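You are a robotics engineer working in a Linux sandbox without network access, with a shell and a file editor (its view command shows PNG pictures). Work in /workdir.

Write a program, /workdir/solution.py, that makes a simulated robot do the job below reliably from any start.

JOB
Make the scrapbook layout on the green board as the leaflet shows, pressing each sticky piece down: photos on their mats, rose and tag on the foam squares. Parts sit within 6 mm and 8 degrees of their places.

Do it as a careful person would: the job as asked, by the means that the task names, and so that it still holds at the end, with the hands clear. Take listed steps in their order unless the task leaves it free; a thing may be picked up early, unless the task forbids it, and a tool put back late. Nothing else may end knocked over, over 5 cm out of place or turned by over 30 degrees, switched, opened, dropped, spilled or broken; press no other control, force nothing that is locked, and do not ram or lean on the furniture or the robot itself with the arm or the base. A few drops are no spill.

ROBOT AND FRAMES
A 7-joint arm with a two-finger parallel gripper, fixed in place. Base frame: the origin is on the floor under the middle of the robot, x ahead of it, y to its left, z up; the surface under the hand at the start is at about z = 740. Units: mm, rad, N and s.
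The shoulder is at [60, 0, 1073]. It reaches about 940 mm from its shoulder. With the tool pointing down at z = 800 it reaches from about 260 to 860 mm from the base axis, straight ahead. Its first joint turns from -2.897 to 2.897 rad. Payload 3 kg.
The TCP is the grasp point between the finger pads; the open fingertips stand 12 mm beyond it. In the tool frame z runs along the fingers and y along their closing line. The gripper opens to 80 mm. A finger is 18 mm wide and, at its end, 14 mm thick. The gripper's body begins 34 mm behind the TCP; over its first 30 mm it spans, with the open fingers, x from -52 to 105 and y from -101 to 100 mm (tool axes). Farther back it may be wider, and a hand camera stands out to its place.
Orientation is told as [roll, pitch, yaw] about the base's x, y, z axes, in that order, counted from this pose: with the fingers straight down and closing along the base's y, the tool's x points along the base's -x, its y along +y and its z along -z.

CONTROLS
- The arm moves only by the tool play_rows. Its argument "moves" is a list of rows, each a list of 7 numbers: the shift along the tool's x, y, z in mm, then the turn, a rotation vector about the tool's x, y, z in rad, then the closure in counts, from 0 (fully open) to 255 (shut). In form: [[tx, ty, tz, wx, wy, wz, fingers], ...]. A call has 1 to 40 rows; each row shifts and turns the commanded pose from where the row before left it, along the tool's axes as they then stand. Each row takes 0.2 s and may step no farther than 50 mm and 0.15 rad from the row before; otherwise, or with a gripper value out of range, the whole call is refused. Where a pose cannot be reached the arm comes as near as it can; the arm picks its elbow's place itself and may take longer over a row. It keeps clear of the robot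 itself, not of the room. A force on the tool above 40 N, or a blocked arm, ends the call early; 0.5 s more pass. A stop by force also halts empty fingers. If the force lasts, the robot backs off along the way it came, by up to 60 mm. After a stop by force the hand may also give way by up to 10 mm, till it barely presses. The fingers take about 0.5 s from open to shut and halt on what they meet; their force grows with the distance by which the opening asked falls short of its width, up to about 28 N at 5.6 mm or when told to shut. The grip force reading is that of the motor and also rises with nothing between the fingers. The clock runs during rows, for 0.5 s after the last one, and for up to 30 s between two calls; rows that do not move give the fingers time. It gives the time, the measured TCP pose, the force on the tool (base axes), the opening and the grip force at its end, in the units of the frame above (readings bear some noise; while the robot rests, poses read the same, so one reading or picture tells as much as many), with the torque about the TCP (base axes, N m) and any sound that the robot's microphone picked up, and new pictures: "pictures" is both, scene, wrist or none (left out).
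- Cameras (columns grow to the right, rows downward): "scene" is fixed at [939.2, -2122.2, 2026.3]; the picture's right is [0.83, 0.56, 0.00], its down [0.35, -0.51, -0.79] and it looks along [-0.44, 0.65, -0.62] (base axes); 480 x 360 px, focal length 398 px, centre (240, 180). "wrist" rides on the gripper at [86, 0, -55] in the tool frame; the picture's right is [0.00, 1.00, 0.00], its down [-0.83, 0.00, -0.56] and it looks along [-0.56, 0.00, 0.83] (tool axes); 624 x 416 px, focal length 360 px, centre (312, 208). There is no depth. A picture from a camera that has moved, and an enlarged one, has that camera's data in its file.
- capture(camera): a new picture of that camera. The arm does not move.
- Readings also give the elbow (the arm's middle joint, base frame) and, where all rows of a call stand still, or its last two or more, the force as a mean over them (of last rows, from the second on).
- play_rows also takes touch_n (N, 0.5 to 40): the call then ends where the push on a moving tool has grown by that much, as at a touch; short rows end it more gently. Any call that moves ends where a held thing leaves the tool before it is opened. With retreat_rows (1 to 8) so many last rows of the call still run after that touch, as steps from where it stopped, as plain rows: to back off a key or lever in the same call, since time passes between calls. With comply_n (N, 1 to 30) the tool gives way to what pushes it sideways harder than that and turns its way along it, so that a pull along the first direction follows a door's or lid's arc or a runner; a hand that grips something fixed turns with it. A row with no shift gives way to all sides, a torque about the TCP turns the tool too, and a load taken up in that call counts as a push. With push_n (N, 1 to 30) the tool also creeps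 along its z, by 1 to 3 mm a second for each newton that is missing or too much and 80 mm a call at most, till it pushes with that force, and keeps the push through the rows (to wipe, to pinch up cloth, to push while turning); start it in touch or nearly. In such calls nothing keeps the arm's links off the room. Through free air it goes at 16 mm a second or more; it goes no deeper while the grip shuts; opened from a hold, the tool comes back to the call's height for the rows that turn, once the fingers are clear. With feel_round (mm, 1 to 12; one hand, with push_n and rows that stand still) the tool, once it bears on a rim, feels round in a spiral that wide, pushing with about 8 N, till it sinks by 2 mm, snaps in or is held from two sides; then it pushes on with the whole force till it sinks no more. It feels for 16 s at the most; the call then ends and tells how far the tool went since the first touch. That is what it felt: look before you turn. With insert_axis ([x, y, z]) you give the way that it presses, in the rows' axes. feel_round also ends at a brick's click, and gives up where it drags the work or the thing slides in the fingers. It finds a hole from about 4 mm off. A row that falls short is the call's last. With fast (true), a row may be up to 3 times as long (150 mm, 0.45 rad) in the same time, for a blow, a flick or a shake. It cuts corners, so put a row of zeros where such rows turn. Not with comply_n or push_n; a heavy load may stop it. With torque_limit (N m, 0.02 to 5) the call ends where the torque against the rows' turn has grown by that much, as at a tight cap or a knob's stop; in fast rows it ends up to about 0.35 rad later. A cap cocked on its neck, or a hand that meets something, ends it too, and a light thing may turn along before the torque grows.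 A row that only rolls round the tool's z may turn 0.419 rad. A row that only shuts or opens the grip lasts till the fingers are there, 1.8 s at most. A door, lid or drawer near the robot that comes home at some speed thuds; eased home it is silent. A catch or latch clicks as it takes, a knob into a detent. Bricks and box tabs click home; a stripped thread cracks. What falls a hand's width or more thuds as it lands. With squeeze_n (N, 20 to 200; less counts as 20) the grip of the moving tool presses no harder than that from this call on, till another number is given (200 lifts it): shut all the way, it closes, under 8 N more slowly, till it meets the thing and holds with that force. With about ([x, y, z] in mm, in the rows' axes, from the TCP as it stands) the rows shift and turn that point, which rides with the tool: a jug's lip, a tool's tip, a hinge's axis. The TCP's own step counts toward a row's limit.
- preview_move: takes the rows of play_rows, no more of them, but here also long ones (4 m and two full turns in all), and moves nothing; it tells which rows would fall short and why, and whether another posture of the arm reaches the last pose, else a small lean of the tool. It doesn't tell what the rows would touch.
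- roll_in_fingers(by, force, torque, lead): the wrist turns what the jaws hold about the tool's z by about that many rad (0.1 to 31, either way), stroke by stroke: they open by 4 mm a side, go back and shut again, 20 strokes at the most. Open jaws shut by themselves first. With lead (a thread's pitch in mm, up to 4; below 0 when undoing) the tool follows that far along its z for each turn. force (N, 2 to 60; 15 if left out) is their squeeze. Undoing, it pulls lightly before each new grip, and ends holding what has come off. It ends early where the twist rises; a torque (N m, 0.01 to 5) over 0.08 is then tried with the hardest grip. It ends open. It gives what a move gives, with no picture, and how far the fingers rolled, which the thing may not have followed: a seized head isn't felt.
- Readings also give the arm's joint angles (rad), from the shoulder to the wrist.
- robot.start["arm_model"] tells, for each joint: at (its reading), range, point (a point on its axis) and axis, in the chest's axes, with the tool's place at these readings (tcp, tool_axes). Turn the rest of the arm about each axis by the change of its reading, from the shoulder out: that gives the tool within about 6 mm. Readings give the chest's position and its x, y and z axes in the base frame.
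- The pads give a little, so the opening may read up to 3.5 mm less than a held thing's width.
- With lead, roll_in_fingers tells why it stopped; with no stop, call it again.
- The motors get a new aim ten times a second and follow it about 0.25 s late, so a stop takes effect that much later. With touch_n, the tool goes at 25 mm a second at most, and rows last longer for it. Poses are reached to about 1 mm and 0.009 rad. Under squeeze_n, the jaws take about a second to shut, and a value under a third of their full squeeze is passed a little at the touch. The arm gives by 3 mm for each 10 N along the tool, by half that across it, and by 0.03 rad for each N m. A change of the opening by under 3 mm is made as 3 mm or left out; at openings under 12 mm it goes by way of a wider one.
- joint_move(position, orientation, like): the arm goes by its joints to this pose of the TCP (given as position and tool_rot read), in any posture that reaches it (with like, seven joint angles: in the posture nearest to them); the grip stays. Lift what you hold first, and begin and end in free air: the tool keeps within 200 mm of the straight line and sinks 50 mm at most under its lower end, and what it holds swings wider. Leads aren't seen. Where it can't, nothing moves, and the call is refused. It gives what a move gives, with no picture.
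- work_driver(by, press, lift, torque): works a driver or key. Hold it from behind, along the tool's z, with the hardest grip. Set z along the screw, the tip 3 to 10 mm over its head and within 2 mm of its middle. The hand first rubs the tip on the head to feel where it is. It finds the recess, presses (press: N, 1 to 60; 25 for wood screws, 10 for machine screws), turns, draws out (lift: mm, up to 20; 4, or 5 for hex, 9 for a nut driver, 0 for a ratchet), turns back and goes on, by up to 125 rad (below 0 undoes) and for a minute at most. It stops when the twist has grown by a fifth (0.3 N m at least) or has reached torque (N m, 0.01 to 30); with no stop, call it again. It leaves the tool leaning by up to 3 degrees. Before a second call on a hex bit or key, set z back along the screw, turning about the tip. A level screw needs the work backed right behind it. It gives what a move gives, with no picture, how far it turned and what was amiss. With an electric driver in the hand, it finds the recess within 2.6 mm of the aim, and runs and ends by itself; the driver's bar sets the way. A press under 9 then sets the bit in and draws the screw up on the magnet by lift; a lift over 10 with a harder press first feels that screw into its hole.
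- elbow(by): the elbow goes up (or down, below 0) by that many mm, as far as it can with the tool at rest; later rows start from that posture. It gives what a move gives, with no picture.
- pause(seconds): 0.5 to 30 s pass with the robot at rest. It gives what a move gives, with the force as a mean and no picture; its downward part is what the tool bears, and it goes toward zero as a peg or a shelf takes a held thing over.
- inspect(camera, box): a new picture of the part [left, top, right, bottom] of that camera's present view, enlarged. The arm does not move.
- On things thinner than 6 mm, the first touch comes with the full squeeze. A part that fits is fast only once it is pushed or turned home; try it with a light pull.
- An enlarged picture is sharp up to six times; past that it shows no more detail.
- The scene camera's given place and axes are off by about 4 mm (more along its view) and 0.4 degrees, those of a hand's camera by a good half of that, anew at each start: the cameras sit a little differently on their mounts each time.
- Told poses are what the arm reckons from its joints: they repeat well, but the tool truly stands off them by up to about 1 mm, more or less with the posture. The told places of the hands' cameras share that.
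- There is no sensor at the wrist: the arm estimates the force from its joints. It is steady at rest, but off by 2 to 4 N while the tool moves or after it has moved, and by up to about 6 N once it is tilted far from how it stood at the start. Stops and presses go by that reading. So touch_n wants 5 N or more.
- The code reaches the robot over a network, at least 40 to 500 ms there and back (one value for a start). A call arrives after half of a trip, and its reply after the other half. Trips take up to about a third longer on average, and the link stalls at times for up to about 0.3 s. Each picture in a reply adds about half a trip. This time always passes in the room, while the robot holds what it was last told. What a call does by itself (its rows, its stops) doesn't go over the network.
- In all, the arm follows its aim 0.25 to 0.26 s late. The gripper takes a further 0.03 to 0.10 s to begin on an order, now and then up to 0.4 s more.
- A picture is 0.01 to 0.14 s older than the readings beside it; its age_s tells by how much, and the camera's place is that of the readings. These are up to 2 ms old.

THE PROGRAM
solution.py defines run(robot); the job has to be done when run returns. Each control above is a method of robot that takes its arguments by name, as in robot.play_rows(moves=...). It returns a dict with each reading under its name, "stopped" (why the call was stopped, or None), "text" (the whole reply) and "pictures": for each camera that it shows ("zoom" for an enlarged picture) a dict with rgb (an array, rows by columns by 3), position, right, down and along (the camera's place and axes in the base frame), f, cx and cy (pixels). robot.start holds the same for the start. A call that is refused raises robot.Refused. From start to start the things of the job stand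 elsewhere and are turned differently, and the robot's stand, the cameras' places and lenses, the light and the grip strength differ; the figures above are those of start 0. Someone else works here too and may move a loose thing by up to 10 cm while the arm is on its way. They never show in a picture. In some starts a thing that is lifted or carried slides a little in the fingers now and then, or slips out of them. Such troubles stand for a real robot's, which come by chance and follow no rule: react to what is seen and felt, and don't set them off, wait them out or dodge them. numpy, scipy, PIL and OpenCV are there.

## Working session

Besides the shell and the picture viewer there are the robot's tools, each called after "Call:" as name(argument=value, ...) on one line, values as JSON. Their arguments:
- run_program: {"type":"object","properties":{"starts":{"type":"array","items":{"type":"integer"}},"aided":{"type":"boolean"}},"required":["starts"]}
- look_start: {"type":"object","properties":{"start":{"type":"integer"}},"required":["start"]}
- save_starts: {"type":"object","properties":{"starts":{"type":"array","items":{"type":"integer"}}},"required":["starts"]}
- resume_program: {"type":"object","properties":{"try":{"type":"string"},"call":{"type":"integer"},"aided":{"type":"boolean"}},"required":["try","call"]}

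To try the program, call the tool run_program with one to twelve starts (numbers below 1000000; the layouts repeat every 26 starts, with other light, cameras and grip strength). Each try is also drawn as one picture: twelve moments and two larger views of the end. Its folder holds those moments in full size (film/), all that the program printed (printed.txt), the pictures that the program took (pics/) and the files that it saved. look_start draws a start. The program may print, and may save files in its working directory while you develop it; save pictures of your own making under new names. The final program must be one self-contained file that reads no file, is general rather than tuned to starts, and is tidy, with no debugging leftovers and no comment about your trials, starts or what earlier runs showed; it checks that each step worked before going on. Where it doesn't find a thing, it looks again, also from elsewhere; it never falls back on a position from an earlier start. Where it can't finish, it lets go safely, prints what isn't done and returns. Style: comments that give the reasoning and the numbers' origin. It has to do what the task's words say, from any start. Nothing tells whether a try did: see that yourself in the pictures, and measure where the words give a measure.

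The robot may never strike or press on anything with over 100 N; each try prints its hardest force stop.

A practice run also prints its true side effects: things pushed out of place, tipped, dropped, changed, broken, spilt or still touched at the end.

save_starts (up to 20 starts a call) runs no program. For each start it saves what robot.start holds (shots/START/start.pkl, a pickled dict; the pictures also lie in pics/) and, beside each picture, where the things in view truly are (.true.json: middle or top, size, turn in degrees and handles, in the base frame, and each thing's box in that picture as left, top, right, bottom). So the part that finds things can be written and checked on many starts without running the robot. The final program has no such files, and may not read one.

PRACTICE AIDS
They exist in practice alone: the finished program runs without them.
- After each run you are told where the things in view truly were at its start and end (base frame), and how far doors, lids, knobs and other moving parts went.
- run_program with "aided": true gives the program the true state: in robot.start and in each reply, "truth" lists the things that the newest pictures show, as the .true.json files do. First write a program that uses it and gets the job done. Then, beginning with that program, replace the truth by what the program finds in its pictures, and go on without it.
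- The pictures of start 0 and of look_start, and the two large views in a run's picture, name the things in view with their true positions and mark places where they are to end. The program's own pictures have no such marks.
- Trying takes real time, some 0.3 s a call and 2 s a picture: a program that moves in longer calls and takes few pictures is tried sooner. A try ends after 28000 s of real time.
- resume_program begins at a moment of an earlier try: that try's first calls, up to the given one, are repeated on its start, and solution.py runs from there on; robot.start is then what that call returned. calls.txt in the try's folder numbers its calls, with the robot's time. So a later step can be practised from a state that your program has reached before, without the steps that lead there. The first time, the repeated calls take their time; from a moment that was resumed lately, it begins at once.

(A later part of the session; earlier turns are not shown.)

View /workdir/runs/012_start101/film.png

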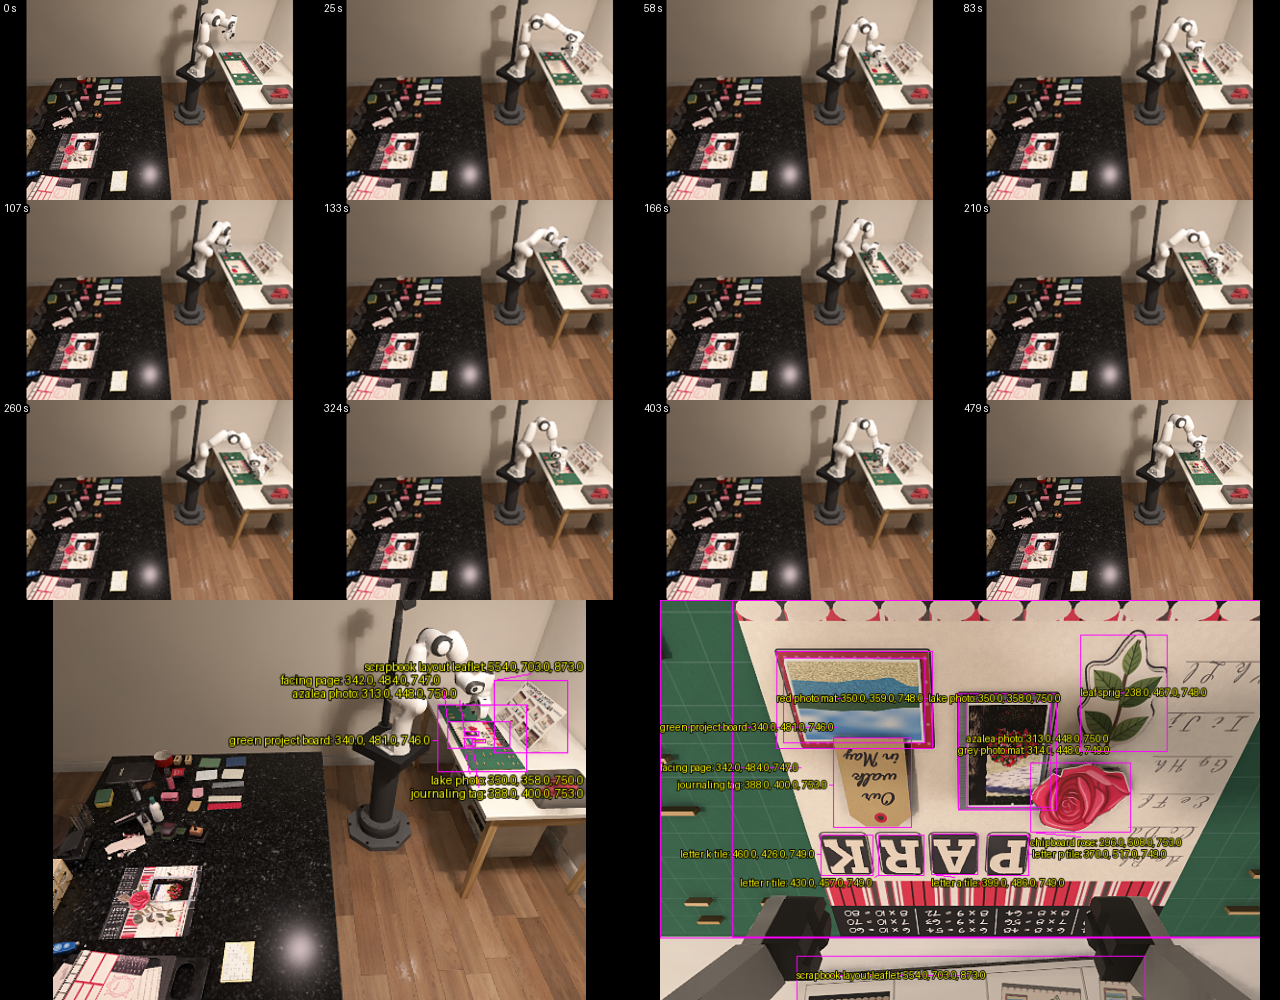

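```bash
cd /workdir && cat dev/build.sh && cat dev/p1_model.py
```

```text
#!/bin/bash
cd /workdir; cat dev/p1_model.py dev/p2_vision.py dev/p3_arm.py dev/p4_job.py "$@" > solution.py; python -m py_compile solution.py && wc -l solution.py
"""Make the scrapbook layout: find each piece, lay it on its place, check it, press it down.

Lengths are mm, angles rad. A pose is a 4 x 4 matrix in the base frame; a flat thing's own frame
lies in the middle of its top face, x to its right and y to its top as one reads it.
"""
import copy
import itertools
from types import SimpleNamespace

import cv2
import numpy as np
from numpy.linalg import inv, norm
from scipy.optimize import linprog
from scipy.spatial.transform import Rotation

# ------------------------------------------------------------------------------------------------
# The kit: what the page and the pieces look like, and where the leaflet puts them
# ------------------------------------------------------------------------------------------------

# RGB of the kit's prints in full light, in a picture balanced on the green board.
COLOURS = dict(board=(57, 94, 68), paper=(215, 192, 165), white=(205, 188, 170),
               black=(56, 50, 47), grey=(125, 120, 116), red=(205, 48, 66), kraft=(205, 162, 105),
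               cream=(215, 188, 155), sky=(120, 150, 182), wood=(58, 84, 50), water=(72, 124, 156),
               sand=(185, 162, 115), lawn=(190, 170, 140), bush=(135, 58, 52), leaf=(92, 104, 54),
               pink=(225, 100, 112), ink=(120, 108, 95))
PROBE = 1.0  # an edge is judged by the colours this far to either side of it


def shade(rgb):
    """Log brightness, log red/green and log blue/green. Shadow and exposure only add to the
    first, a colour cast only adds to the others; the 10 counts keep dark grain small."""
    r, g, b = np.moveaxis(np.log(np.asarray(rgb, np.float32) + 10), -1, 0)
    return np.stack([(r + g + b) / 3, r - g, b - g], -1)


def polygon(text):
    return np.array([pair.split(',') for pair in text.split()], float)


def box(width, height, x=0.0, y=0.0, corner=0.0):
    """A rectangle, anticlockwise, with its corners cut off by `corner`."""
    w, h = width / 2, height / 2
    side = np.array([(w, corner - h), (w, h - corner), (w - corner, h), (corner - w, h)])
    return np.vstack([side, -side]) + (x, y)


def oval(width, height, x, y):
    a = np.arange(12) * np.pi / 6
    return np.c_[x + width / 2 * np.cos(a), y + height / 2 * np.sin(a)]


def along(shape, step):
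    """Evenly spaced points round a polygon, and their outward normals."""
    sides = np.roll(shape, -1, 0) - shape
    lengths = norm(sides, axis=1)
    ends = np.cumsum(lengths)
    at = np.arange(step / 2, ends[-1], step)
    i = np.searchsorted(ends, at)
    tangents = sides[i] / lengths[i, None]
    sense = np.sign(cv2.contourArea(shape.astype(np.float32), oriented=True))
    return (shape[i] + tangents * (at - ends[i] + lengths[i])[:, None],
            sense * np.c_[tangents[:, 1], -tangents[:, 0]])


class Sketch:
    """A flat thing drawn as coloured polygons, and the sample points by which it is recognised.

    layers: (colour, polygon) in painting order, the first being the outline.
    turns:  in how many ways round it looks alike.
    lines:  thin printed lines, as points and normals.
    """
    SCALE = 4  # pixels per mm of the painted sketch

    def __init__(self, thick, layers, turns=1, lines=None):
        self.thick, self.turns, self.outline = thick, turns, layers[0][1]
        self.size = np.ptp(self.outline, axis=0)
        self.is_blank = len(layers) == 1 and layers[0][0] == 'white'
        self.palette = shade([COLOURS[colour] for colour, _ in layers])
        # A pale rim hardly shows on the page: 0.1 is three times the grain. A strongly coloured
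        # one must show more, or the dots and petals within a thing would pass for it.
        self.faintest = 0.1 + 0.25 * norm(self.palette[0] - shade(COLOURS['paper']))
        self.paint = np.full(((self.size[::-1] + 2) * self.SCALE).astype(int), -1, np.int16)
        for i, (_, shape) in enumerate(layers):
            corners = np.round((shape + self.size / 2 + 1) * self.SCALE - 0.5).astype(np.int32)
            cv2.fillPoly(self.paint, [corners], i)
        step = max(3.0, self.size.max() / 50)

        # Spots well inside one colour, about a dozen across.
        grid = np.stack(np.meshgrid(*[np.linspace(-s, s, 13) * 0.46 for s in self.size]), -1)
        grid = grid.reshape(-1, 2)
        layer = self.layer_at(grid)
        plain = np.all([self.layer_at(grid + d) == layer for d in oval(2.4, 2.4, 0, 0)], 0)
        self.spots, self.spot_layers = grid[plain & (layer >= 0)], layer[plain & (layer >= 0)]

        # Pairs of points across the printed edges, with the step in colour between them.
        self.rim, self.rim_normals = along(self.outline, step)
        firsts, seconds, steps = [np.zeros((0, 2))], [np.zeros((0, 2))], [np.zeros((0, 3))]
        for _, shape in layers[1:]:
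            points, normals = along(shape, step)
            inner, outer = points - PROBE * normals, points + PROBE * normals
            i, o = self.layer_at(inner), self.layer_at(outer)
            change = self.palette[i] - self.palette[o]
            keep = (i >= 0) & (o >= 0) & (norm(change, axis=1) > 0.3)
            firsts.append(inner[keep]), seconds.append(outer[keep]), steps.append(change[keep])
        for points, normals in lines or ():
            for side in (-1.2, 1.2):
                firsts.append(points), seconds.append(points + side * PROBE * normals)
                steps.append(np.tile(shade(COLOURS['ink']) - self.palette[0], (len(points), 1)))
        self.pairs = np.vstack(firsts), np.vstack(seconds)
        self.steps = np.vstack(steps).astype(np.float32)

    def layer_at(self, points):
        """The uppermost layer at these points of the thing's own frame; -1 beside the thing."""
        pixel = np.floor((points + self.size / 2 + 1) * self.SCALE).astype(int)
        pixel = np.clip(pixel, 0, np.array(self.paint.shape[::-1]) - 1)
        return self.paint[pixel[..., 1], pixel[..., 0]]


def tile(width, glyph, counter=None):
    layers = [('black', box(width, 42, corner=2)), ('cream', polygon(glyph))]
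    return Sketch(3, layers + ([('black', polygon(counter))] if counter else []))


# Sizes and drawings were measured in close pictures of the kit, rectified to its plane.
RED_MAT = Sketch(2, [('red', box(84, 58))], turns=2)
GREY_MAT = Sketch(2, [('grey', box(58, 84))], turns=2)
FOAM = Sketch(5, [('white', box(38, 38))], turns=4)
LAKE = Sketch(2, [
    ('white', box(76, 50)), ('sky', box(72.8, 46.8)),
    ('wood', polygon('-36.4,2.6 -21,3.2 -11,4.6 12,4.8 36.4,3.2 36.4,-9 -36.4,-9')),
    ('water', polygon('-36.4,-4 -21,-5 -11,-1.2 0,-6 10,-4.2 20,-5.4 36.4,-4 36.4,-18 -36.4,-18')),
    ('sand', polygon('-36.4,-10 -29,-11 -21,-15 11,-12.4 36.4,-13.4 36.4,-23.4 -36.4,-23.4'))])
AZALEA = Sketch(2, [
    ('white', box(50, 76)), ('black', box(46.8, 72.8)),
    ('lawn', polygon('-23.4,22.5 11.6,20 11.6,-4 -23.4,-4')),
    ('bush', polygon('-3,5 6,1 12,-9 5,-21 -13,-21 -20,-12 -14,-2'))])
SPRIG = Sketch(2, [
    ('white', polygon('1,34.5 4,33 7,27.5 15,23 19,18.5 22.5,9 22.5,6.5 19,2 19,-3.5 22.5,-15.5 '
                      '21,-18.5 13.5,-18.5 9,-22 2.5,-33.5 -1,-34.5 -4,-32.5 -9.5,-19 -14,-16 '
                      '-21,-15.5 -22.5,-12.5 -19,1 -19.5,5 -22.5,10.5 -19.5,21 -12.5,29 -4.5,31.5')),
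    ('leaf', polygon('-20,11.5 -15,22 -8,27.5 0,27 -2.5,18 -9,13')),
    ('leaf', polygon('0.5,23 8,24 15,19.5 20.5,8 8,9.5 2.5,15')),
    ('leaf', polygon('-20,-13 -15,-1 -8,4.5 0,5 -2,-5 -9,-10.5')),
    ('leaf', polygon('0,0.5 7,1.5 15,-3.5 20.5,-16.5 8,-14 2,-8.5')),
    ('leaf', polygon('0.5,-13.5 4,-18 5,-23 0,-32 -5,-23 -4,-17'))])
TAG = Sketch(2, [('kraft', polygon('-22,-35 22,-35 22,25 12,35 -12,35 -22,25')),
                 ('red', oval(9, 9, 0, 27.2)), ('black', oval(4.4, 4.4, 0, 27.2))])
ROSE = Sketch(2, [
    ('red', polygon('-3,28.5 9,27 21,23 25.5,18.5 27,13 27,8.5 33,2.5 34,-1.5 32,-8.5 21.5,-21 '
                    '17,-19.5 16,-24.5 -1.5,-28.5 -7.5,-26.5 -14.5,-23 -25,-22.5 -34,-5.5 -25,8 '
                    '-17,14 -13,22 -8,26.5')),
    ('pink', polygon('-10,21 -8.3,18.5 -10.5,8 -10.7,-9 -16.5,-4 -17.3,2 -13.5,14')),
    ('pink', polygon('-6,16.5 -8.3,7 -6.5,-4 -1,-15 4,-18.7 3,-11 -4.5,2')),
    ('pink', polygon('-19.5,-12.7 -13.5,-12.7 0,-22.5 -4,-24 -14,-18.5'))])
LETTER_P = tile(31, '-13.5,18.5 5,18.5 11,15.5 14,8 11.5,-0.5 4,-4.5 -2.5,-4.5 -2.5,-11 0.5,-11 '
                    '0.5,-18 -13.5,-18 -13.5,-11 -10,-11 -10,12 -13.5,12',
                '-2.5,12 3,11.5 6,7 3,2.5 -2.5,2.5')
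LETTER_A = tile(36, '-4.7,18.5 4.7,18.5 13.7,-11 16.3,-11 16.3,-18 3,-18 3,-11 6.5,-11 5,-6.5 '
                    '-5,-6.5 -6.5,-11 -3,-11 -3,-18 -16.3,-18 -16.3,-11 -13.7,-11',
                '0,11 3.2,0 -3.2,0')
LETTER_R = tile(33, '-14.7,18.5 5,18.5 11,15 13,8.5 12,2.5 8.5,-1 10.5,-4 12,-11 14.7,-11 14.7,-18 '
                    '5.5,-18 3.5,-7 0.5,-4 -4,-3.5 -4,-11 -1,-11 -1,-18 -14.7,-18 -14.7,-11 '
                    '-11.3,-11 -11.3,12 -14.7,12', '-4,12 2.5,11.5 5.3,7.5 2.5,3.5 -4,3.2')
LETTER_K = tile(34, '-15.5,18.5 -2,18.5 -2,11.7 -5.2,11.7 -5.2,1.5 4.7,11.5 4.7,18.5 15.5,18.5 '
                    '15.5,11 13,11 3,1 12.7,-11 15.5,-11 15.5,-18 4.7,-18 4.7,-11 -5.2,0.8 '
                    '-5.2,-11 -2,-11 -2,-18 -15.5,-18 -15.5,-11 -12.3,-11 -12.3,11.7 -15.5,11.7')

# The leaflet's steps in their order: name, sketch, place on the page, and what it goes on.
# All pieces stand upright. The page has the outlines printed for those that go straight on it.
LAYOUT = [('red mat', RED_MAT, (94, -82), None),
          ('grey mat', GREY_MAT, (5, -45), None),
          ('lake photo', LAKE, (94, -82), 'red mat'),
          ('azalea photo', AZALEA, (5, -45), 'grey mat'),
          ('leaf sprig', SPRIG, (-62, -86), None),
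          ('letter P', LETTER_P, (-4, 42), None),
          ('letter A', LETTER_A, (39, 42), None),
          ('letter R', LETTER_R, (82, 42), None),
          ('letter K', LETTER_K, (125, 42), None),
          ('left foam square', FOAM, (-50, -16), None),
          ('right foam square', FOAM, (94, -26), None),
          ('tag', TAG, (94, -26), 'right foam square'),
          ('rose', ROSE, (-50, -16), 'left foam square')]


def page_sketch():
    """The 305 mm page: blackboard, stripes, scalloped foot, and lines 1.5 mm round the places."""
    layers = [('paper', box(305, 305)), ('black', box(305, 45.7, 0, 129.65)),
              ('black', box(305, 19, 0, -143))]
    layers += [('red', box(27.6, 32.7, -118.2 + 63.4 * i, 90.4)) for i in range(5)]
    layers += [('paper', oval(24.4, 13.4, -139.7 + 25.4 * i, -132.5)) for i in range(12)]
    rims = [(along(sketch.outline, 7), place) for _, sketch, place, on in LAYOUT if on is None]
    return Sketch(1.5, layers, lines=[(p + 1.5 * n + place, n) for (p, n), place in rims])


PAGE = page_sketch()
BOARD = Sketch(6, [('board', box(760, 320))])
RAILS_HIGH = 7  # the pieces wait on pairs of rails, which leave their edges free for the fingers
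```

```bash
cd /workdir && cat dev/p2_vision.py dev/p3_arm.py
```

```text
# ------------------------------------------------------------------------------------------------
# Geometry
# ------------------------------------------------------------------------------------------------

FINGERS_DOWN = np.diag([-1.0, 1.0, -1.0])  # the tool's axes where roll, pitch and yaw read zero
TIP = 12.2  # the fingertips stand this far beyond the TCP


def pose_at(x=0.0, y=0.0, z=0.0, yaw=0.0):
    c, s = np.cos(yaw), np.sin(yaw)
    return np.array([[c, -s, 0, x], [s, c, 0, y], [0, 0, 1, z], [0, 0, 0, 1.0]])


def motions(twists):
    """Poses from rows of a shift and a rotation vector."""
    twists = np.atleast_2d(twists)
    poses = np.tile(np.eye(4), (len(twists), 1, 1))
    poses[:, :3, :3] = Rotation.from_rotvec(twists[:, 3:]).as_matrix()
    poses[:, :3, 3] = twists[:, :3]
    return poses


def lift(points, z=0.0):
    return np.c_[points, np.full(len(points), z)]


def carry(pose, points):
    return np.asarray(points) @ pose[:3, :3].T + pose[:3, 3]


def yaw_of(pose):
    return np.arctan2(pose[1, 0], pose[0, 0])


def tilt_of(pose):
    return np.arccos(min(1.0, abs(pose[2, 2])))


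def wrap(angle, period=2 * np.pi):
    return (angle + period / 2) % period - period / 2


def apart(a, b):
    return norm(a[:2, 3] - b[:2, 3])


def raised(pose, by):
    return pose_at(z=by) @ pose


def hand_at(x, y, z, heading, pitch=0.0):
    """A tool pose, fingers down. The camera looks along `heading` and the jaws close across it;
    `pitch` swings the fingers back, towards the camera's side."""
    pose = pose_at(x, y, z, heading) @ motions([0, 0, 0, 0, pitch, 0])[0]
    pose[:3, :3] = pose[:3, :3] @ FINGERS_DOWN
    return pose


def tool_pose(reply):
    pose = pose_at(*reply['position'])
    pose[:3, :3] = Rotation.from_euler('xyz', reply['tool_rot']).as_matrix() @ FINGERS_DOWN
    return pose


# ------------------------------------------------------------------------------------------------
# Seeing: a sketch is laid over the pictures and moved till it agrees with them
# ------------------------------------------------------------------------------------------------

UNSEEN = 0.35  # what a hidden sample scores: as much as it would by chance
BLACK_TO_WHITE = shade([COLOURS['black'], COLOURS['paper']])[:, 0]
RANDOM = np.random.default_rng(0)


def balanced(rgb, tint):
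    """Log colours without the camera's cast. Burnt-out pixels have lost their hue; only paper and
    the like get so bright, so they are given its hue."""
    colours = shade(rgb) - np.float32(tint)
    burnt = np.clip((rgb[..., 1:2] - 225) / 20, 0, 1)
    colours[..., 1:] += burnt * (shade(COLOURS['white'])[1:] - colours[..., 1:])
    return colours


class View:
    """A wrist picture in log colours, with the fingers blanked out (NaN)."""

    def __init__(self, reply, tint=0.0, mount_error=(0, 0, 0)):
        picture = reply['pictures']['wrist']
        self.tool = tool_pose(reply)
        self.eye = np.array(picture['position']) + self.tool[:3, :3] @ mount_error
        axes = np.array([picture[k] for k in ('right', 'down', 'along')])
        f = picture['f']
        lens = np.array([[f, 0, picture['cx'] - 0.5], [0, f, picture['cy'] - 0.5], [0, 0, 1]])
        self.camera = lens @ np.c_[axes, -axes @ self.eye]
        smooth = cv2.GaussianBlur(np.asarray(picture['rgb'], np.float32), (0, 0), 0.6)
        self.colours = balanced(smooth, tint)
        # Blank foam has the paper's colour and shows only by its walls. A second copy without the
        # thin dark lines keeps a printed square from passing for it.
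        closed = cv2.morphologyEx(smooth, cv2.MORPH_CLOSE, np.ones((5, 5), np.uint8))
        self.unlined = balanced(closed, tint)
        # A finger and its link, as the camera sees them: across, outward of the pad, and along.
        finger = np.array([(x, y + reply['finger_gap'] / 2, z) for x in (-10, 10)
                           for y, z in ((-0.5, 13), (15, 13), (-0.5, -16), (24, -10), (44, -40))])
        self.blank([carry(self.tool, finger * (1, side, 1)) for side in (1, -1)])

    def pixels(self, points):
        p = points @ self.camera[:, :3].T + self.camera[:, 3]
        return (p[..., :2] / np.maximum(p[..., 2:], 1.0)).astype(np.float32)

    def blank(self, bodies):
        """Hide what lies behind these convex bodies, each given by its corners."""
        mask = np.zeros(self.colours.shape[:2], np.uint8)
        for corners in bodies:
            hull = cv2.convexHull(np.clip(self.pixels(corners), -3e4, 3e4))
            cv2.fillConvexPoly(mask, hull.astype(np.int32), 1)
        self.colours, self.unlined = (np.where(mask[..., None], np.float32(np.nan), image)
                                      for image in (self.colours, self.unlined))
        return self

    def sample(self, points, unlined=False):
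        """The colours at an (n, m, 3) array of points."""
        return cv2.remap(self.unlined if unlined else self.colours, self.pixels(points), None,
                         cv2.INTER_LINEAR, borderValue=(np.nan,) * 3)


def likeness(seen, wanted):
    """How well colours agree, 0 to 1. The hand's shadow darkens a thing by up to 0.7 in log
    brightness, and strong hues fade in it, so both get room."""
    miss = seen - wanted
    bright = np.clip(seen[..., 0], *BLACK_TO_WHITE) - wanted[..., 0]
    dim = np.maximum(np.abs(bright + 0.2) - 0.45, 0) / 0.2
    room = 0.08 + 0.2 * np.hypot(wanted[..., 1], wanted[..., 2])
    return np.exp(-0.5 * (dim ** 2 + (miss[..., 1] ** 2 + miss[..., 2] ** 2) / room ** 2))


def contrast(step, sketch):
    """Whether a step in colour could be this thing's rim against some other thing, 0 to 1."""
    power = (step ** 2).sum(-1)
    return power / (power + sketch.faintest ** 2)


def evidence(sketch, poses, views):
    """For each pose, how well each colour spot and each edge sample agrees; NaN where hidden."""
    spots, edges = [], []
    turn, shift = poses[:, :3, :3].transpose(0, 2, 1), poses[:, None, :3, 3]
    for view in views:
        def colours(points, z=0.0):
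            return view.sample(lift(points, z) @ turn + shift, sketch.is_blank)

        spots.append(likeness(colours(sketch.spots), sketch.palette[sketch.spot_layers]))
        inner, outer = (sketch.rim + d * sketch.rim_normals for d in (-PROBE, PROBE))
        edges.append(contrast(colours(inner) - colours(outer), sketch))
        # A wall that faces the camera shows a second edge at its foot.
        sight = carry(inv(poses[0]), view.eye) - lift(sketch.rim)
        wall = sketch.thick * (sight[:, :2] * sketch.rim_normals).sum(1) / sight[:, 2] > 0.8
        if wall.any():
            edges.append(contrast(colours(inner[wall], -sketch.thick)
                                  - colours(outer[wall], -sketch.thick), sketch))
        if len(sketch.steps):
            step = colours(sketch.pairs[0]) - colours(sketch.pairs[1])
            agree = 2 * (step * sketch.steps).sum(-1) / (step ** 2 + sketch.steps ** 2).sum(-1)
            edges.append(np.maximum(agree, 0))
    return np.hstack(spots), np.hstack(edges)


class Match:
    """A pose of a sketch, with the quality (0 to 1) and the share of what can be seen of it."""

    def __init__(self, sketch, pose, views):
        spots, edges = evidence(sketch, pose[None], views)
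        self.pose = pose
        self.seen = np.isfinite(edges).mean() * len(views)
        self.colour, self.edge = (np.nansum(e) / (np.isfinite(e).sum() + 1) for e in (spots, edges))
        self.quality = np.sqrt(self.colour * self.edge)


def fit(sketch, pose, views, shift, turn, rise=0.0, tilt=0.0, rounds=12):
    """The best match near a pose, which may be off by about these amounts. A cloud of poses is
    drawn, and drawn again round its best eighth; that copes with clutter and hidden parts."""
    spread = np.array([shift, shift, rise, tilt, tilt, turn])
    mean, cloud, count = np.zeros(6), np.eye(6), 240 if tilt else 120
    for _ in range(rounds):
        tries = RANDOM.multivariate_normal(mean, cloud, count) * (spread > 0)
        tries[0] = mean
        spots, edges = evidence(sketch, pose @ motions(tries * spread), views)
        score = (np.nan_to_num(edges, nan=UNSEEN).mean(1)
                 + 0.5 * np.nan_to_num(spots, nan=UNSEEN).mean(1) - 0.002 * (tries ** 2).sum(1))
        best = tries[np.argsort(-score)[:count // 8]]
        cloud = 0.3 * cloud + 0.7 * (best - mean).T @ (best - mean) / len(best)
        mean = best.mean(0)
    return Match(sketch, pose @ motions(mean * spread)[0], views)


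def halve(image):
    return (image[::2, ::2] + image[1::2, ::2] + image[::2, 1::2] + image[1::2, 1::2]) / 4


def plan_view(views, frame, reach, cell, unlined=False):
    """The pictures merged on the plane of a pose, `reach` (x, y) to either side of its origin."""
    xs, ys = (np.arange(-2 * (r // cell), 2 * (r // cell)) * cell / 2 for r in reach)
    points = np.dstack([*np.meshgrid(xs, ys), np.zeros((len(ys), len(xs)))])
    layers = np.array([view.sample(carry(frame, points), unlined) for view in views])
    count = np.isfinite(layers).sum(0)
    merged = np.where(count, np.nansum(layers, 0) / np.maximum(count, 1), np.nan)
    return halve(merged.astype(np.float32)), halve(carry(frame, points))


def search(sketch, views, frame, reach, keep=5):
    """Rough poses of a sketch anywhere on the plane of `frame`, at any turn, the best first."""
    cell = max(2.0, sketch.size.max() / 50)
    pad = int(norm(sketch.size) / 2 / cell) + 2
    plan, points = plan_view(views, frame, np.add(reach, pad * cell), cell, sketch.is_blank)
    maps = [likeness(plan, colour) for colour in sketch.palette]
    ways = np.array([(1, 0), (1, 1), (0, 1), (-1, 1)])
    maps += [contrast(np.roll(plan, way[::-1], (0, 1)) - np.roll(plan, -way[::-1], (0, 1)), sketch)
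             for way in ways]
    maps = np.nan_to_num(maps, nan=UNSEEN)
    rows, columns = np.array(plan.shape[:2]) - 2 * pad
    yaws = np.arange(0, 2 * np.pi / sketch.turns - 1e-6, np.pi / 24)
    scores = np.zeros((len(yaws), rows, columns), np.float32)
    for score, yaw in zip(scores, yaws):
        turn = pose_at(yaw=yaw)[:2, :2].T
        normals = sketch.rim_normals @ turn
        way = np.round(np.arctan2(normals[:, 1], normals[:, 0]) / (np.pi / 4)).astype(int) % 4
        for samples, layers in ((sketch.spots, sketch.spot_layers),
                                (sketch.rim, len(sketch.palette) + way)):
            for (x, y), layer in zip(np.round(samples @ turn / cell).astype(int) + pad, layers):
                score += maps[layer, y:y + rows, x:x + columns] / len(samples)
    found = []
    for _ in range(keep):
        k, y, x = np.unravel_index(scores.argmax(), scores.shape)
        found.append(pose_at(*points[y + pad, x + pad], yaw_of(frame) + yaws[k]))
        alike = np.abs(wrap(yaws - yaws[k], 2 * np.pi / sketch.turns)) < 0.5
        scores[alike, max(0, y - 6):y + 7, max(0, x - 6):x + 7] = 0
    return found


# ------------------------------------------------------------------------------------------------
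# Moving
# ------------------------------------------------------------------------------------------------

class Trouble(Exception):
    """A step has not gone as it should."""


class Arm:
    """Straight moves, each reckoned from the measured pose so that no error builds up."""

    def __init__(self, robot):
        self.robot, self.reply, self.closure = robot, robot.start, 0
        start = robot.start
        self.shoulder = np.add(start['chest position'], start['arm_model']['point'][0])
        # The last joint reads the hand's bearing from the shoulder less its heading.
        self.twist_range = -np.array(start['arm_model']['range'][6][::-1])

    @property
    def pose(self):
        return tool_pose(self.reply)

    @property
    def gap(self):
        return self.reply['finger_gap']

    def bearing(self, pose):
        x, y = pose[:2, 3] - self.shoulder[:2]
        return np.arctan2(y, x)

    def heading(self, pose):
        """The hand's heading, counted the way round that the last joint can go."""
        middle = self.bearing(pose) + self.twist_range.mean()
        return middle + wrap(np.arctan2(-pose[0, 1], pose[1, 1]) - middle)

    def reaches(self, pose):
        """By the arm model the wrist lies 207 behind the TCP and 88 to the side, and the two long
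        links span 719; 9 mm and 0.15 rad are kept in hand."""
        flange = pose[:3, 3] - 207 * pose[:3, 2] - self.shoulder
        behind = flange @ pose[:3, 2]
        twist = self.heading(pose) - self.bearing(pose)
        return (np.hypot(behind, norm(flange - behind * pose[:3, 2]) - 88) < 710
                and self.twist_range[0] + 0.15 < twist < self.twist_range[1] - 0.15)

    def play(self, rows, **options):
        """Play rows of any number; tells whether all were played."""
        for i in range(0, len(rows), 40):
            moves = [[*map(float, row), self.closure] for row in rows[i:i + 40]]
            self.reply = self.robot.play_rows(moves=moves, **options)
            if self.reply['stopped']:
                return False
        return True

    def attempt(self, goal, step=45.0, rest=1, **options):
        """Go to a pose by `step` mm a row and rest for some rows; tells whether it got there."""
        last = start = self.pose
        spin = self.heading(goal) - self.heading(start)
        tip = Rotation.from_matrix((inv(start) @ pose_at(yaw=-spin) @ goal)[:3, :3]).as_rotvec()
        shift = goal[:3, 3] - start[:3, 3]
        count = int(max(norm(shift) / step, (abs(spin) + norm(tip)) / 0.14)) + 1
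        rows = []
        for part in np.arange(1, count + 1) / count:
            here = pose_at(yaw=part * spin) @ start @ motions([0, 0, 0, *part * tip])[0]
            here[:3, 3] = start[:3, 3] + part * shift
            row = inv(last) @ here
            rows.append([*row[:3, 3], *Rotation.from_matrix(row[:3, :3]).as_rotvec()])
            last = here
        return self.play(rows + [[0] * 6] * rest, **options)

    def move(self, goal, **options):
        if not self.attempt(goal, **options):
            raise Trouble(self.reply['stopped'])

    def ease(self, goal):
        """A short move whose height matters: the arm lands up to 1 mm off, so it is corrected."""
        for _ in range(3):
            self.move(goal, step=3)
            if abs(self.pose[2, 3] - goal[2, 3]) < 0.3:
                break

    def aim_jaws(self, gap):
        """The jaws go to this opening during the next rows."""
        self.closure = int(np.clip(round(255 * (1 - gap / 80)), 0, 255))

    def set_jaws(self, gap):
        """20 N is the gentlest squeeze there is; it holds every piece and buckles none."""
        self.aim_jaws(gap)
        self.play([[0] * 6] * 2, squeeze_n=20)

    def feel(self, goal):
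        """Go slowly down to a pose till the fingers touch. Gives the pose of that touch and lifts
        off again, or gives None."""
        if self.attempt(goal, step=1.5, rest=0, touch_n=6):
            return None
        self.play([[0] * 6])
        touch = self.pose
        self.move(raised(touch, 4), step=4)
        return touch
```

```bash
cd /workdir && sed -n 1,330p dev/p4_job.py
```

```text
# ------------------------------------------------------------------------------------------------
# What lies where, and how the fingers get at it
# ------------------------------------------------------------------------------------------------

class Piece:
    def __init__(self, name, sketch, place, support):
        self.name, self.sketch, self.place, self.support = name, sketch, np.array(place), support
        self.pose = None  # where it was last seen, or last held
        self.astray = False  # whether it may have fallen or been pushed since
        self.stuck = None  # its pose on the page, once pressed down
        self.failed = []  # grips that came to nothing


def tip_prints(narrow, wide):
    """Points under the fingertips (18 x 14, plus 1.5 for error) between two openings."""
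    ys = np.linspace(narrow / 2, wide / 2 + 15.5, 10)
    return np.stack(np.meshgrid(np.linspace(-10.5, 10.5, 8), np.r_[ys, -ys]), -1).reshape(-1, 2)


class Scene:
    def __init__(self):
        self.page = self.board = None
        self.rails = []
        by_name = {}
        for name, sketch, place, on in LAYOUT:
            by_name[name] = Piece(name, sketch, place, by_name.get(on))
        self.pieces = list(by_name.values())

    def set_page(self, pose):
        self.page = pose
        for piece in self.pieces:
            if piece.stuck is not None:
                piece.pose = pose @ piece.stuck

    def add_rails(self, piece):
        """The rails under a waiting piece, as one block: they take up about 0.62 of its size."""
        block = Sketch(RAILS_HIGH, [('kraft', box(*(0.62 * piece.sketch.size + 3)))])
        self.rails.append((block, raised(piece.pose, -piece.sketch.thick)))

    def others(self, piece):
        return [other for other in self.pieces if other is not piece and other.pose is not None]

    def height(self, points, without, loose=True):
        """The top of whatever lies under these points, one piece and maybe all loose ones aside."""
        things = [(BOARD, self.board), (PAGE, self.page), *self.rails]
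        things += [(other.sketch, other.pose) for other in self.others(without)
                   if loose or other.stuck is not None]
        z = np.full(len(points), self.board[2, 3] - BOARD.thick)
        for sketch, pose in things:
            own = (points[:, :2] - pose[:2, 3]) @ inv(pose[:2, :2]).T
            z = np.maximum(z, np.where(sketch.layer_at(own) >= 0, pose[2, 3] + own @ pose[2, :2], z))
        return z

    def summit(self, without):
        """The highest point of anything on the board."""
        return max([self.board[2, 3] + RAILS_HIGH] + [
            carry(p.pose, lift(p.sketch.outline))[:, 2].max() for p in self.others(without)])

    def bodies(self):
        """The pieces' corners, a little grown, for blanking them out of a picture."""
        return [carry(p.pose, np.vstack([lift(p.sketch.rim + p.sketch.rim_normals, z)
                                         for z in (0, -p.sketch.thick)])) for p in self.others(None)]

    def rests(self, piece, pose):
        """The poses in which a piece could rest at this spot: on the lowest plane that clears all
        under it. Near a tipping point it may have gone either way, so its weight is shifted about."""
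        sketch = piece.sketch
        flat = pose_at(*pose[:2, 3], 0, yaw_of(pose))
        under = np.vstack([sketch.rim - 1.5 * sketch.rim_normals, sketch.spots])
        floor = self.height(carry(flat, lift(under)), piece)
        planes = {tuple(linprog([x, y, 1], -lift(under, 1), -floor, bounds=(None, None)).x.round(3))
                  for x, y in ((0, 0), (5, 0), (-5, 0), (0, 5), (0, -5))}
        return [flat @ motions([0, 0, z + sketch.thick, np.arctan(b), -np.arctan(a), 0])[0]
                for a, b, z in sorted(planes)]

    def goal(self, piece):
        """Its place; on a mat or a foam square, halfway to where that one really sits."""
        below = piece.support
        if below is None:
            return self.page @ pose_at(*piece.place, piece.sketch.thick)
        return self.page @ pose_at(*(piece.place + below.stuck[:2, 3]) / 2,
                                   below.sketch.thick + piece.sketch.thick)

    def miss(self, piece):
        """How far a piece is from its place, in mm and degrees."""
        error = inv(self.goal(piece)) @ piece.pose
        return norm(error[:3, 3]), abs(np.degrees(wrap(yaw_of(error), 2 * np.pi / piece.sketch.turns)))

    def overhang(self, tool):
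        """How far the gripper's body would stand out of the room that is sure to be free: the
        leaflet leans away just behind the board, and other things stand beyond its ends."""
        corners = [(x, y, -34) for x in (-52, 105) for y in (-101, 101)]
        u, v, _ = carry(inv(self.board) @ tool, corners).T
        return max(0, v.max() - 195, np.abs(u).max() - 480)

    def plan_release(self, piece, held, width, arm, heading):
        """The cost and the tool pose for letting go over the place, or None. Fingers that rub the
        page would drag it along, so they stay 1.2 mm clear and the piece falls the last bit."""
        options = []
        for k in range(piece.sketch.turns):
            tool = self.goal(piece) @ pose_at(yaw=2 * np.pi * k / piece.sketch.turns) @ inv(held)
            tips = carry(tool, lift(tip_prints(width, width + 6), TIP))
            fall = max(0.8, (self.height(tips, piece) + 1.2 - tips[:, 2]).max())
            if arm.reaches(tool):
                cost = 0.3 * fall + 0.2 * abs(arm.heading(tool) - heading) + self.overhang(tool)
                options.append((cost, raised(tool, fall)))
        return min(options, key=lambda option: option[0], default=None)

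    def plan_grasp(self, piece, arm):
        """The best grip by two opposite edges: deep, central, with room for the fingers, within
        reach, and good for laying the piece down as well."""
        rim = carry(piece.pose, lift(piece.sketch.rim))
        # Fingertips 2 mm below a thin piece hold it well; on foam they stay above its rails.
        depth = min(piece.sketch.thick + 2, 4.5)
        options = []
        for quarter, slide in itertools.product(range(4), (0, -6, 6, -12, 12, -20, 20)):
            heading = yaw_of(piece.pose) + (quarter + 1) * np.pi / 2
            frame = pose_at(*piece.pose[:2, 3], 0, heading) @ pose_at(slide)
            own = carry(inv(frame), rim)
            if min(-own[:, 0].min(), own[:, 0].max()) < 8:
                continue
            band = own[np.abs(own[:, 0]) <= 9]
            low, high = band[:, 1].min(), band[:, 1].max()
            edge = min(band[np.abs(band[:, 1] - side) < 1.5, 2].mean() for side in (low, high))
            frame, width = frame @ pose_at(0, (low + high) / 2), high - low

            # At the rim of the arm's reach the hand leans in, about the jaws' closing line.
            leaning = (hand_at(*frame[:2, 3], edge - depth, heading, pitch) @ pose_at(z=-TIP)
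                       for pitch in (0, -0.1, 0.1, -0.2, 0.2, -0.3, 0.3))
            tool = next((pose for pose in leaning if arm.reaches(pose)), None)
            if tool is None or width > 74:
                continue
            release = self.plan_release(piece, inv(tool) @ piece.pose, width, arm, arm.heading(tool))
            if release is None:
                continue
            corner = 9 * np.sin(tilt_of(tool))
            for room in (min(6, (80 - width) / 2), 3.5):
                prints = carry(frame, lift(tip_prints(width, width + 2 * room)))
                floor = self.height(prints, piece).max()
                firm = floor < self.height(prints, piece, loose=False).max() + 0.1
                spare = edge - depth - corner - floor
                bite = depth + min(0, spare - (0.3 if firm else 1.0))
                cost = (release[0] - 2 * min(bite, 3) + 0.08 * abs(slide) + 0.05 * width - 0.3 * room
                        + 3 * tilt_of(tool) + 0.2 * self.overhang(tool)
                        + 0.4 * abs(wrap(heading - yaw_of(self.board) - 0.75 * np.pi))
                        + 2 * (spare < 1.5 and not firm) + 2 * piece.failed.count((quarter, slide)))
                options.append(SimpleNamespace(
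                    cost=cost, key=(quarter, slide), tool=raised(tool, depth - bite), bite=bite,
                    width=width, opening=width + 2 * room, by_feel=firm and spare < 1.0))
        if not options:
            raise Trouble('no grip within reach')
        return min(options, key=lambda option: option.cost)


# ------------------------------------------------------------------------------------------------
# The job
# ------------------------------------------------------------------------------------------------

CLOSE, WIDE, HIGH = 72, 125, 290  # heights of the TCP over the page for looking
TRIES = 12  # rounds of looking and handling that one piece may take


class Job:
    def __init__(self, robot):
        self.robot, self.arm, self.scene = robot, Arm(robot), Scene()
        self.tint, self.mount_error = np.zeros(3), np.zeros(3)
        self.page_z = 747.5  # the table at about 740, the board and the page; soon measured
        self.in_hand = None

    # --- Looking ---------------------------------------------------------------------------------

    def picture(self):
        """Pictures lag by up to 0.14 s, so they are taken after the arm has come to rest."""
        return self.view_of(self.robot.capture(camera='wrist'))

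    def view_of(self, reply):
        return View({**self.arm.reply, **reply}, self.tint, self.mount_error)

    def look(self, point, heading, height):
        """A picture of a point of the board. The camera looks 34 degrees forward from 86 mm behind
        the fingers; from high up the hand is pitched, to look down more steeply."""
        pitch, back = (0.3, 70) if height >= HIGH else (0.0, 0.5 * (height - CLOSE))
        tool = hand_at(*point[:2], self.page_z + height, heading, pitch)
        tool[:2, 3] -= back * np.array([np.cos(heading), np.sin(heading)])
        for _ in range(30):
            if not self.arm.reaches(tool):
                tool[:2, 3] += 0.01 * (self.arm.shoulder[:2] - tool[:2, 3])
        self.rise(min(height, CLOSE) - 30)
        self.arm.move(tool)
        return self.picture()

    def rise(self, height):
        """Straight up, if the hand is lower than this over the page."""
        lack = self.page_z + height - self.arm.pose[2, 3]
        if lack > 0:
            self.arm.move(raised(self.arm.pose, lack), step=20, rest=0)

    def look_twice(self, pose, height):
        """Two pictures at right angles, which tell height and tilt too. The turning hand stays
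        80 mm in from the board's far edge, away from the leaflet."""
        board = self.scene.board
        u, v, _ = (inv(board) @ pose)[:3, 3]
        headings = sorted((yaw_of(board) + np.pi / 2, yaw_of(board) + np.pi),
                          key=lambda h: abs(wrap(h - self.arm.heading(self.arm.pose))))
        return [self.look(carry(board, (u, min(v, 80), 0)), h, height) for h in headings]

    def survey(self):
        """The whole board in three pictures from above."""
        board = self.scene.board
        side = 1 if (inv(board) @ self.arm.pose)[0, 3] < 0 else -1
        return [self.look(carry(board, (side * u, 0, 0)), yaw_of(board) + np.pi / 2, HIGH)
                for u in (-240, 0, 240)]

    def green_middle(self, view):
        """The middle of the board's green in a picture, or None. That green sets the colour balance."""
        plan, points = plan_view([view], pose_at(*view.eye[:2], self.page_z), (600, 600), 6)
        green = (plan[..., 1] < -0.27) & (plan[..., 2] < -0.1) & (plan[..., 2] > -0.55)
        if green.sum() < 200:
            return None
        self.tint = self.tint + np.median(plan[green], 0) - shade(COLOURS['board'])
        return np.median(points[green], 0)

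    def find_page(self):
        """Look from high up where green shows, then all round the robot, till the page is seen."""
        arm = self.arm
        turns = arm.bearing(arm.pose) + np.array([0, 0.6, -0.6, 1.2, -1.2])
        round_about = [arm.shoulder + 520 * np.array([np.cos(a), np.sin(a), 0]) for a in turns]
        self.rise(HIGH)
        for spot in round_about:
            for _ in range(2):
                green = self.green_middle(self.picture())
                point = spot if green is None or _ else green
                view = self.look(point, arm.bearing(pose_at(*point)), HIGH + 30)
                rough = search(PAGE, [view], pose_at(*point[:2], self.page_z), (420, 420), keep=3)
                match = max((fit(PAGE, pose, [view], 6, 0.05, rise=5, rounds=18) for pose in rough),
                            key=lambda m: m.quality)
                if match.quality > 0.52 and match.seen > 0.5:
                    self.scene.set_page(match.pose)
                    return
        raise Trouble('the page is nowhere to be seen')

    def track_page(self, view):
        """Follow the page, which lies loose and creeps a little; tells whether it was seen."""
        bare = [copy.copy(view).blank(self.scene.bodies())]
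        for shift in (1.5, 7):
            match = fit(PAGE, self.scene.page, bare, shift, shift / 250)
            if match.edge > 0.55:
                self.scene.set_page(match.pose)
                return True
        return False

    def refind_page(self):
        """The page has been moved: find it anew, and look closely to be exact."""
        self.find_page()
        page = self.scene.page
        self.scene.set_page(raised(page, self.page_z - page[2, 3]))
        self.track_page(self.look(page[:3, 3], yaw_of(page) + np.pi / 2, WIDE))

    def calibrate(self):
        """Touch the bare page for its height. Then see it from two sides: what the two pictures
        disagree by, with each other and with the touch, is the error of the camera's mount."""
        arm, scene = self.arm, self.scene
        scene.board = scene.page
        over = hand_at(*scene.page[:3, 3], yaw_of(scene.page) + np.pi / 2)
        arm.aim_jaws(0)
        arm.move(raised(over, TIP + 30))
        touch = arm.feel(raised(over, TIP - 30))
        if touch is None:
            raise Trouble('the page was not felt')
        self.page_z = touch[2, 3] - TIP
        self.rise(40)
        arm.aim_jaws(80)
        views = self.look_twice(scene.page, WIDE)
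        page = raised(scene.page, self.page_z - scene.page[2, 3])
        found = [max((fit(PAGE, page, [view], 5, 0.015, rise=4, rounds=24) for _ in range(3)),
                     key=lambda m: m.quality) for view in views]
        if min(match.edge for match in found) < 0.5:
            raise Trouble('the page is not clear from close by')
        # seen + tool axes @ error = (x, y, page_z), for both pictures
        terms = np.vstack([np.c_[-view.tool[:3, :3], np.eye(3, 2)] for view in views])
        seen = np.concatenate([match.pose[:3, 3] - (0, 0, self.page_z) for match in found])
        *error, x, y = np.linalg.lstsq(terms, seen, rcond=None)[0]
        self.mount_error = self.mount_error + error
        yaws = [yaw_of(match.pose) for match in found]
        scene.set_page(pose_at(x, y, self.page_z, yaws[0] + wrap(yaws[1] - yaws[0]) / 2))
        scene.board = raised(scene.page, -PAGE.thick)  # the page lies in the middle of the board

    def take_stock(self):
        """Find the waiting pieces. The best matches choose first, and no two share a spot."""
        scene, views = self.scene, self.survey()
        matches = []
        for sketch in {id(piece.sketch): piece.sketch for piece in scene.pieces}.values():
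            level = raised(scene.board, RAILS_HIGH + sketch.thick)
            for pose in search(sketch, views, level, BOARD.size / 2, keep=8):
                matches.append((sketch, fit(sketch, pose, views, 2, 0.08, rounds=8)))
        for sketch, match in sorted(matches, key=lambda m: -m[1].quality):
            piece = next((p for p in scene.pieces if p.sketch is sketch and p.pose is None), None)
            middle = match.pose[None, :3, 3]
            free = scene.height(middle, None)[0] < self.page_z - 1
            if piece and free and match.quality > 0.5:
                piece.pose = match.pose
                scene.add_rails(piece)
        # The foam squares are alike; each goes to the place on its own side.
        left, right = (piece for piece in scene.pieces if piece.sketch is FOAM)
        if left.pose is not None and (inv(scene.page) @ left.pose)[0, 3] > 0:
            left.pose, right.pose = right.pose, left.pose

    def believes(self, piece, match, views):
        """Whether a match seen from close by is this piece, and no look-alike."""
        if match.seen < 0.5 or match.edge < 0.5 or match.colour < 0.35 or match.quality < 0.55:
            return False
        for other in self.scene.pieces:
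            if other.sketch is piece.sketch:
                if other is not piece and other.pose is not None and apart(other.pose, match.pose) < 12:
                    return False
            elif other.sketch.thick == piece.sketch.thick == LETTER_P.thick:
                if fit(other.sketch, match.pose, views, 1.5, 0.02, rounds=6).quality > match.quality:
                    return False
        return True

    def settle(self, piece, pose, views, free=False):
        """The best match near a pose among the ways the piece could rest there. With `free` it may
        also lie otherwise, on something unknown, if the pictures clearly say so."""
        for shift in (3.0, 1.2):
            best = max((fit(piece.sketch, rest, views, shift, shift / 30, rounds=8)
                        for rest in self.scene.rests(piece, pose)), key=lambda m: m.quality)
            pose = best.pose
        if free:
```

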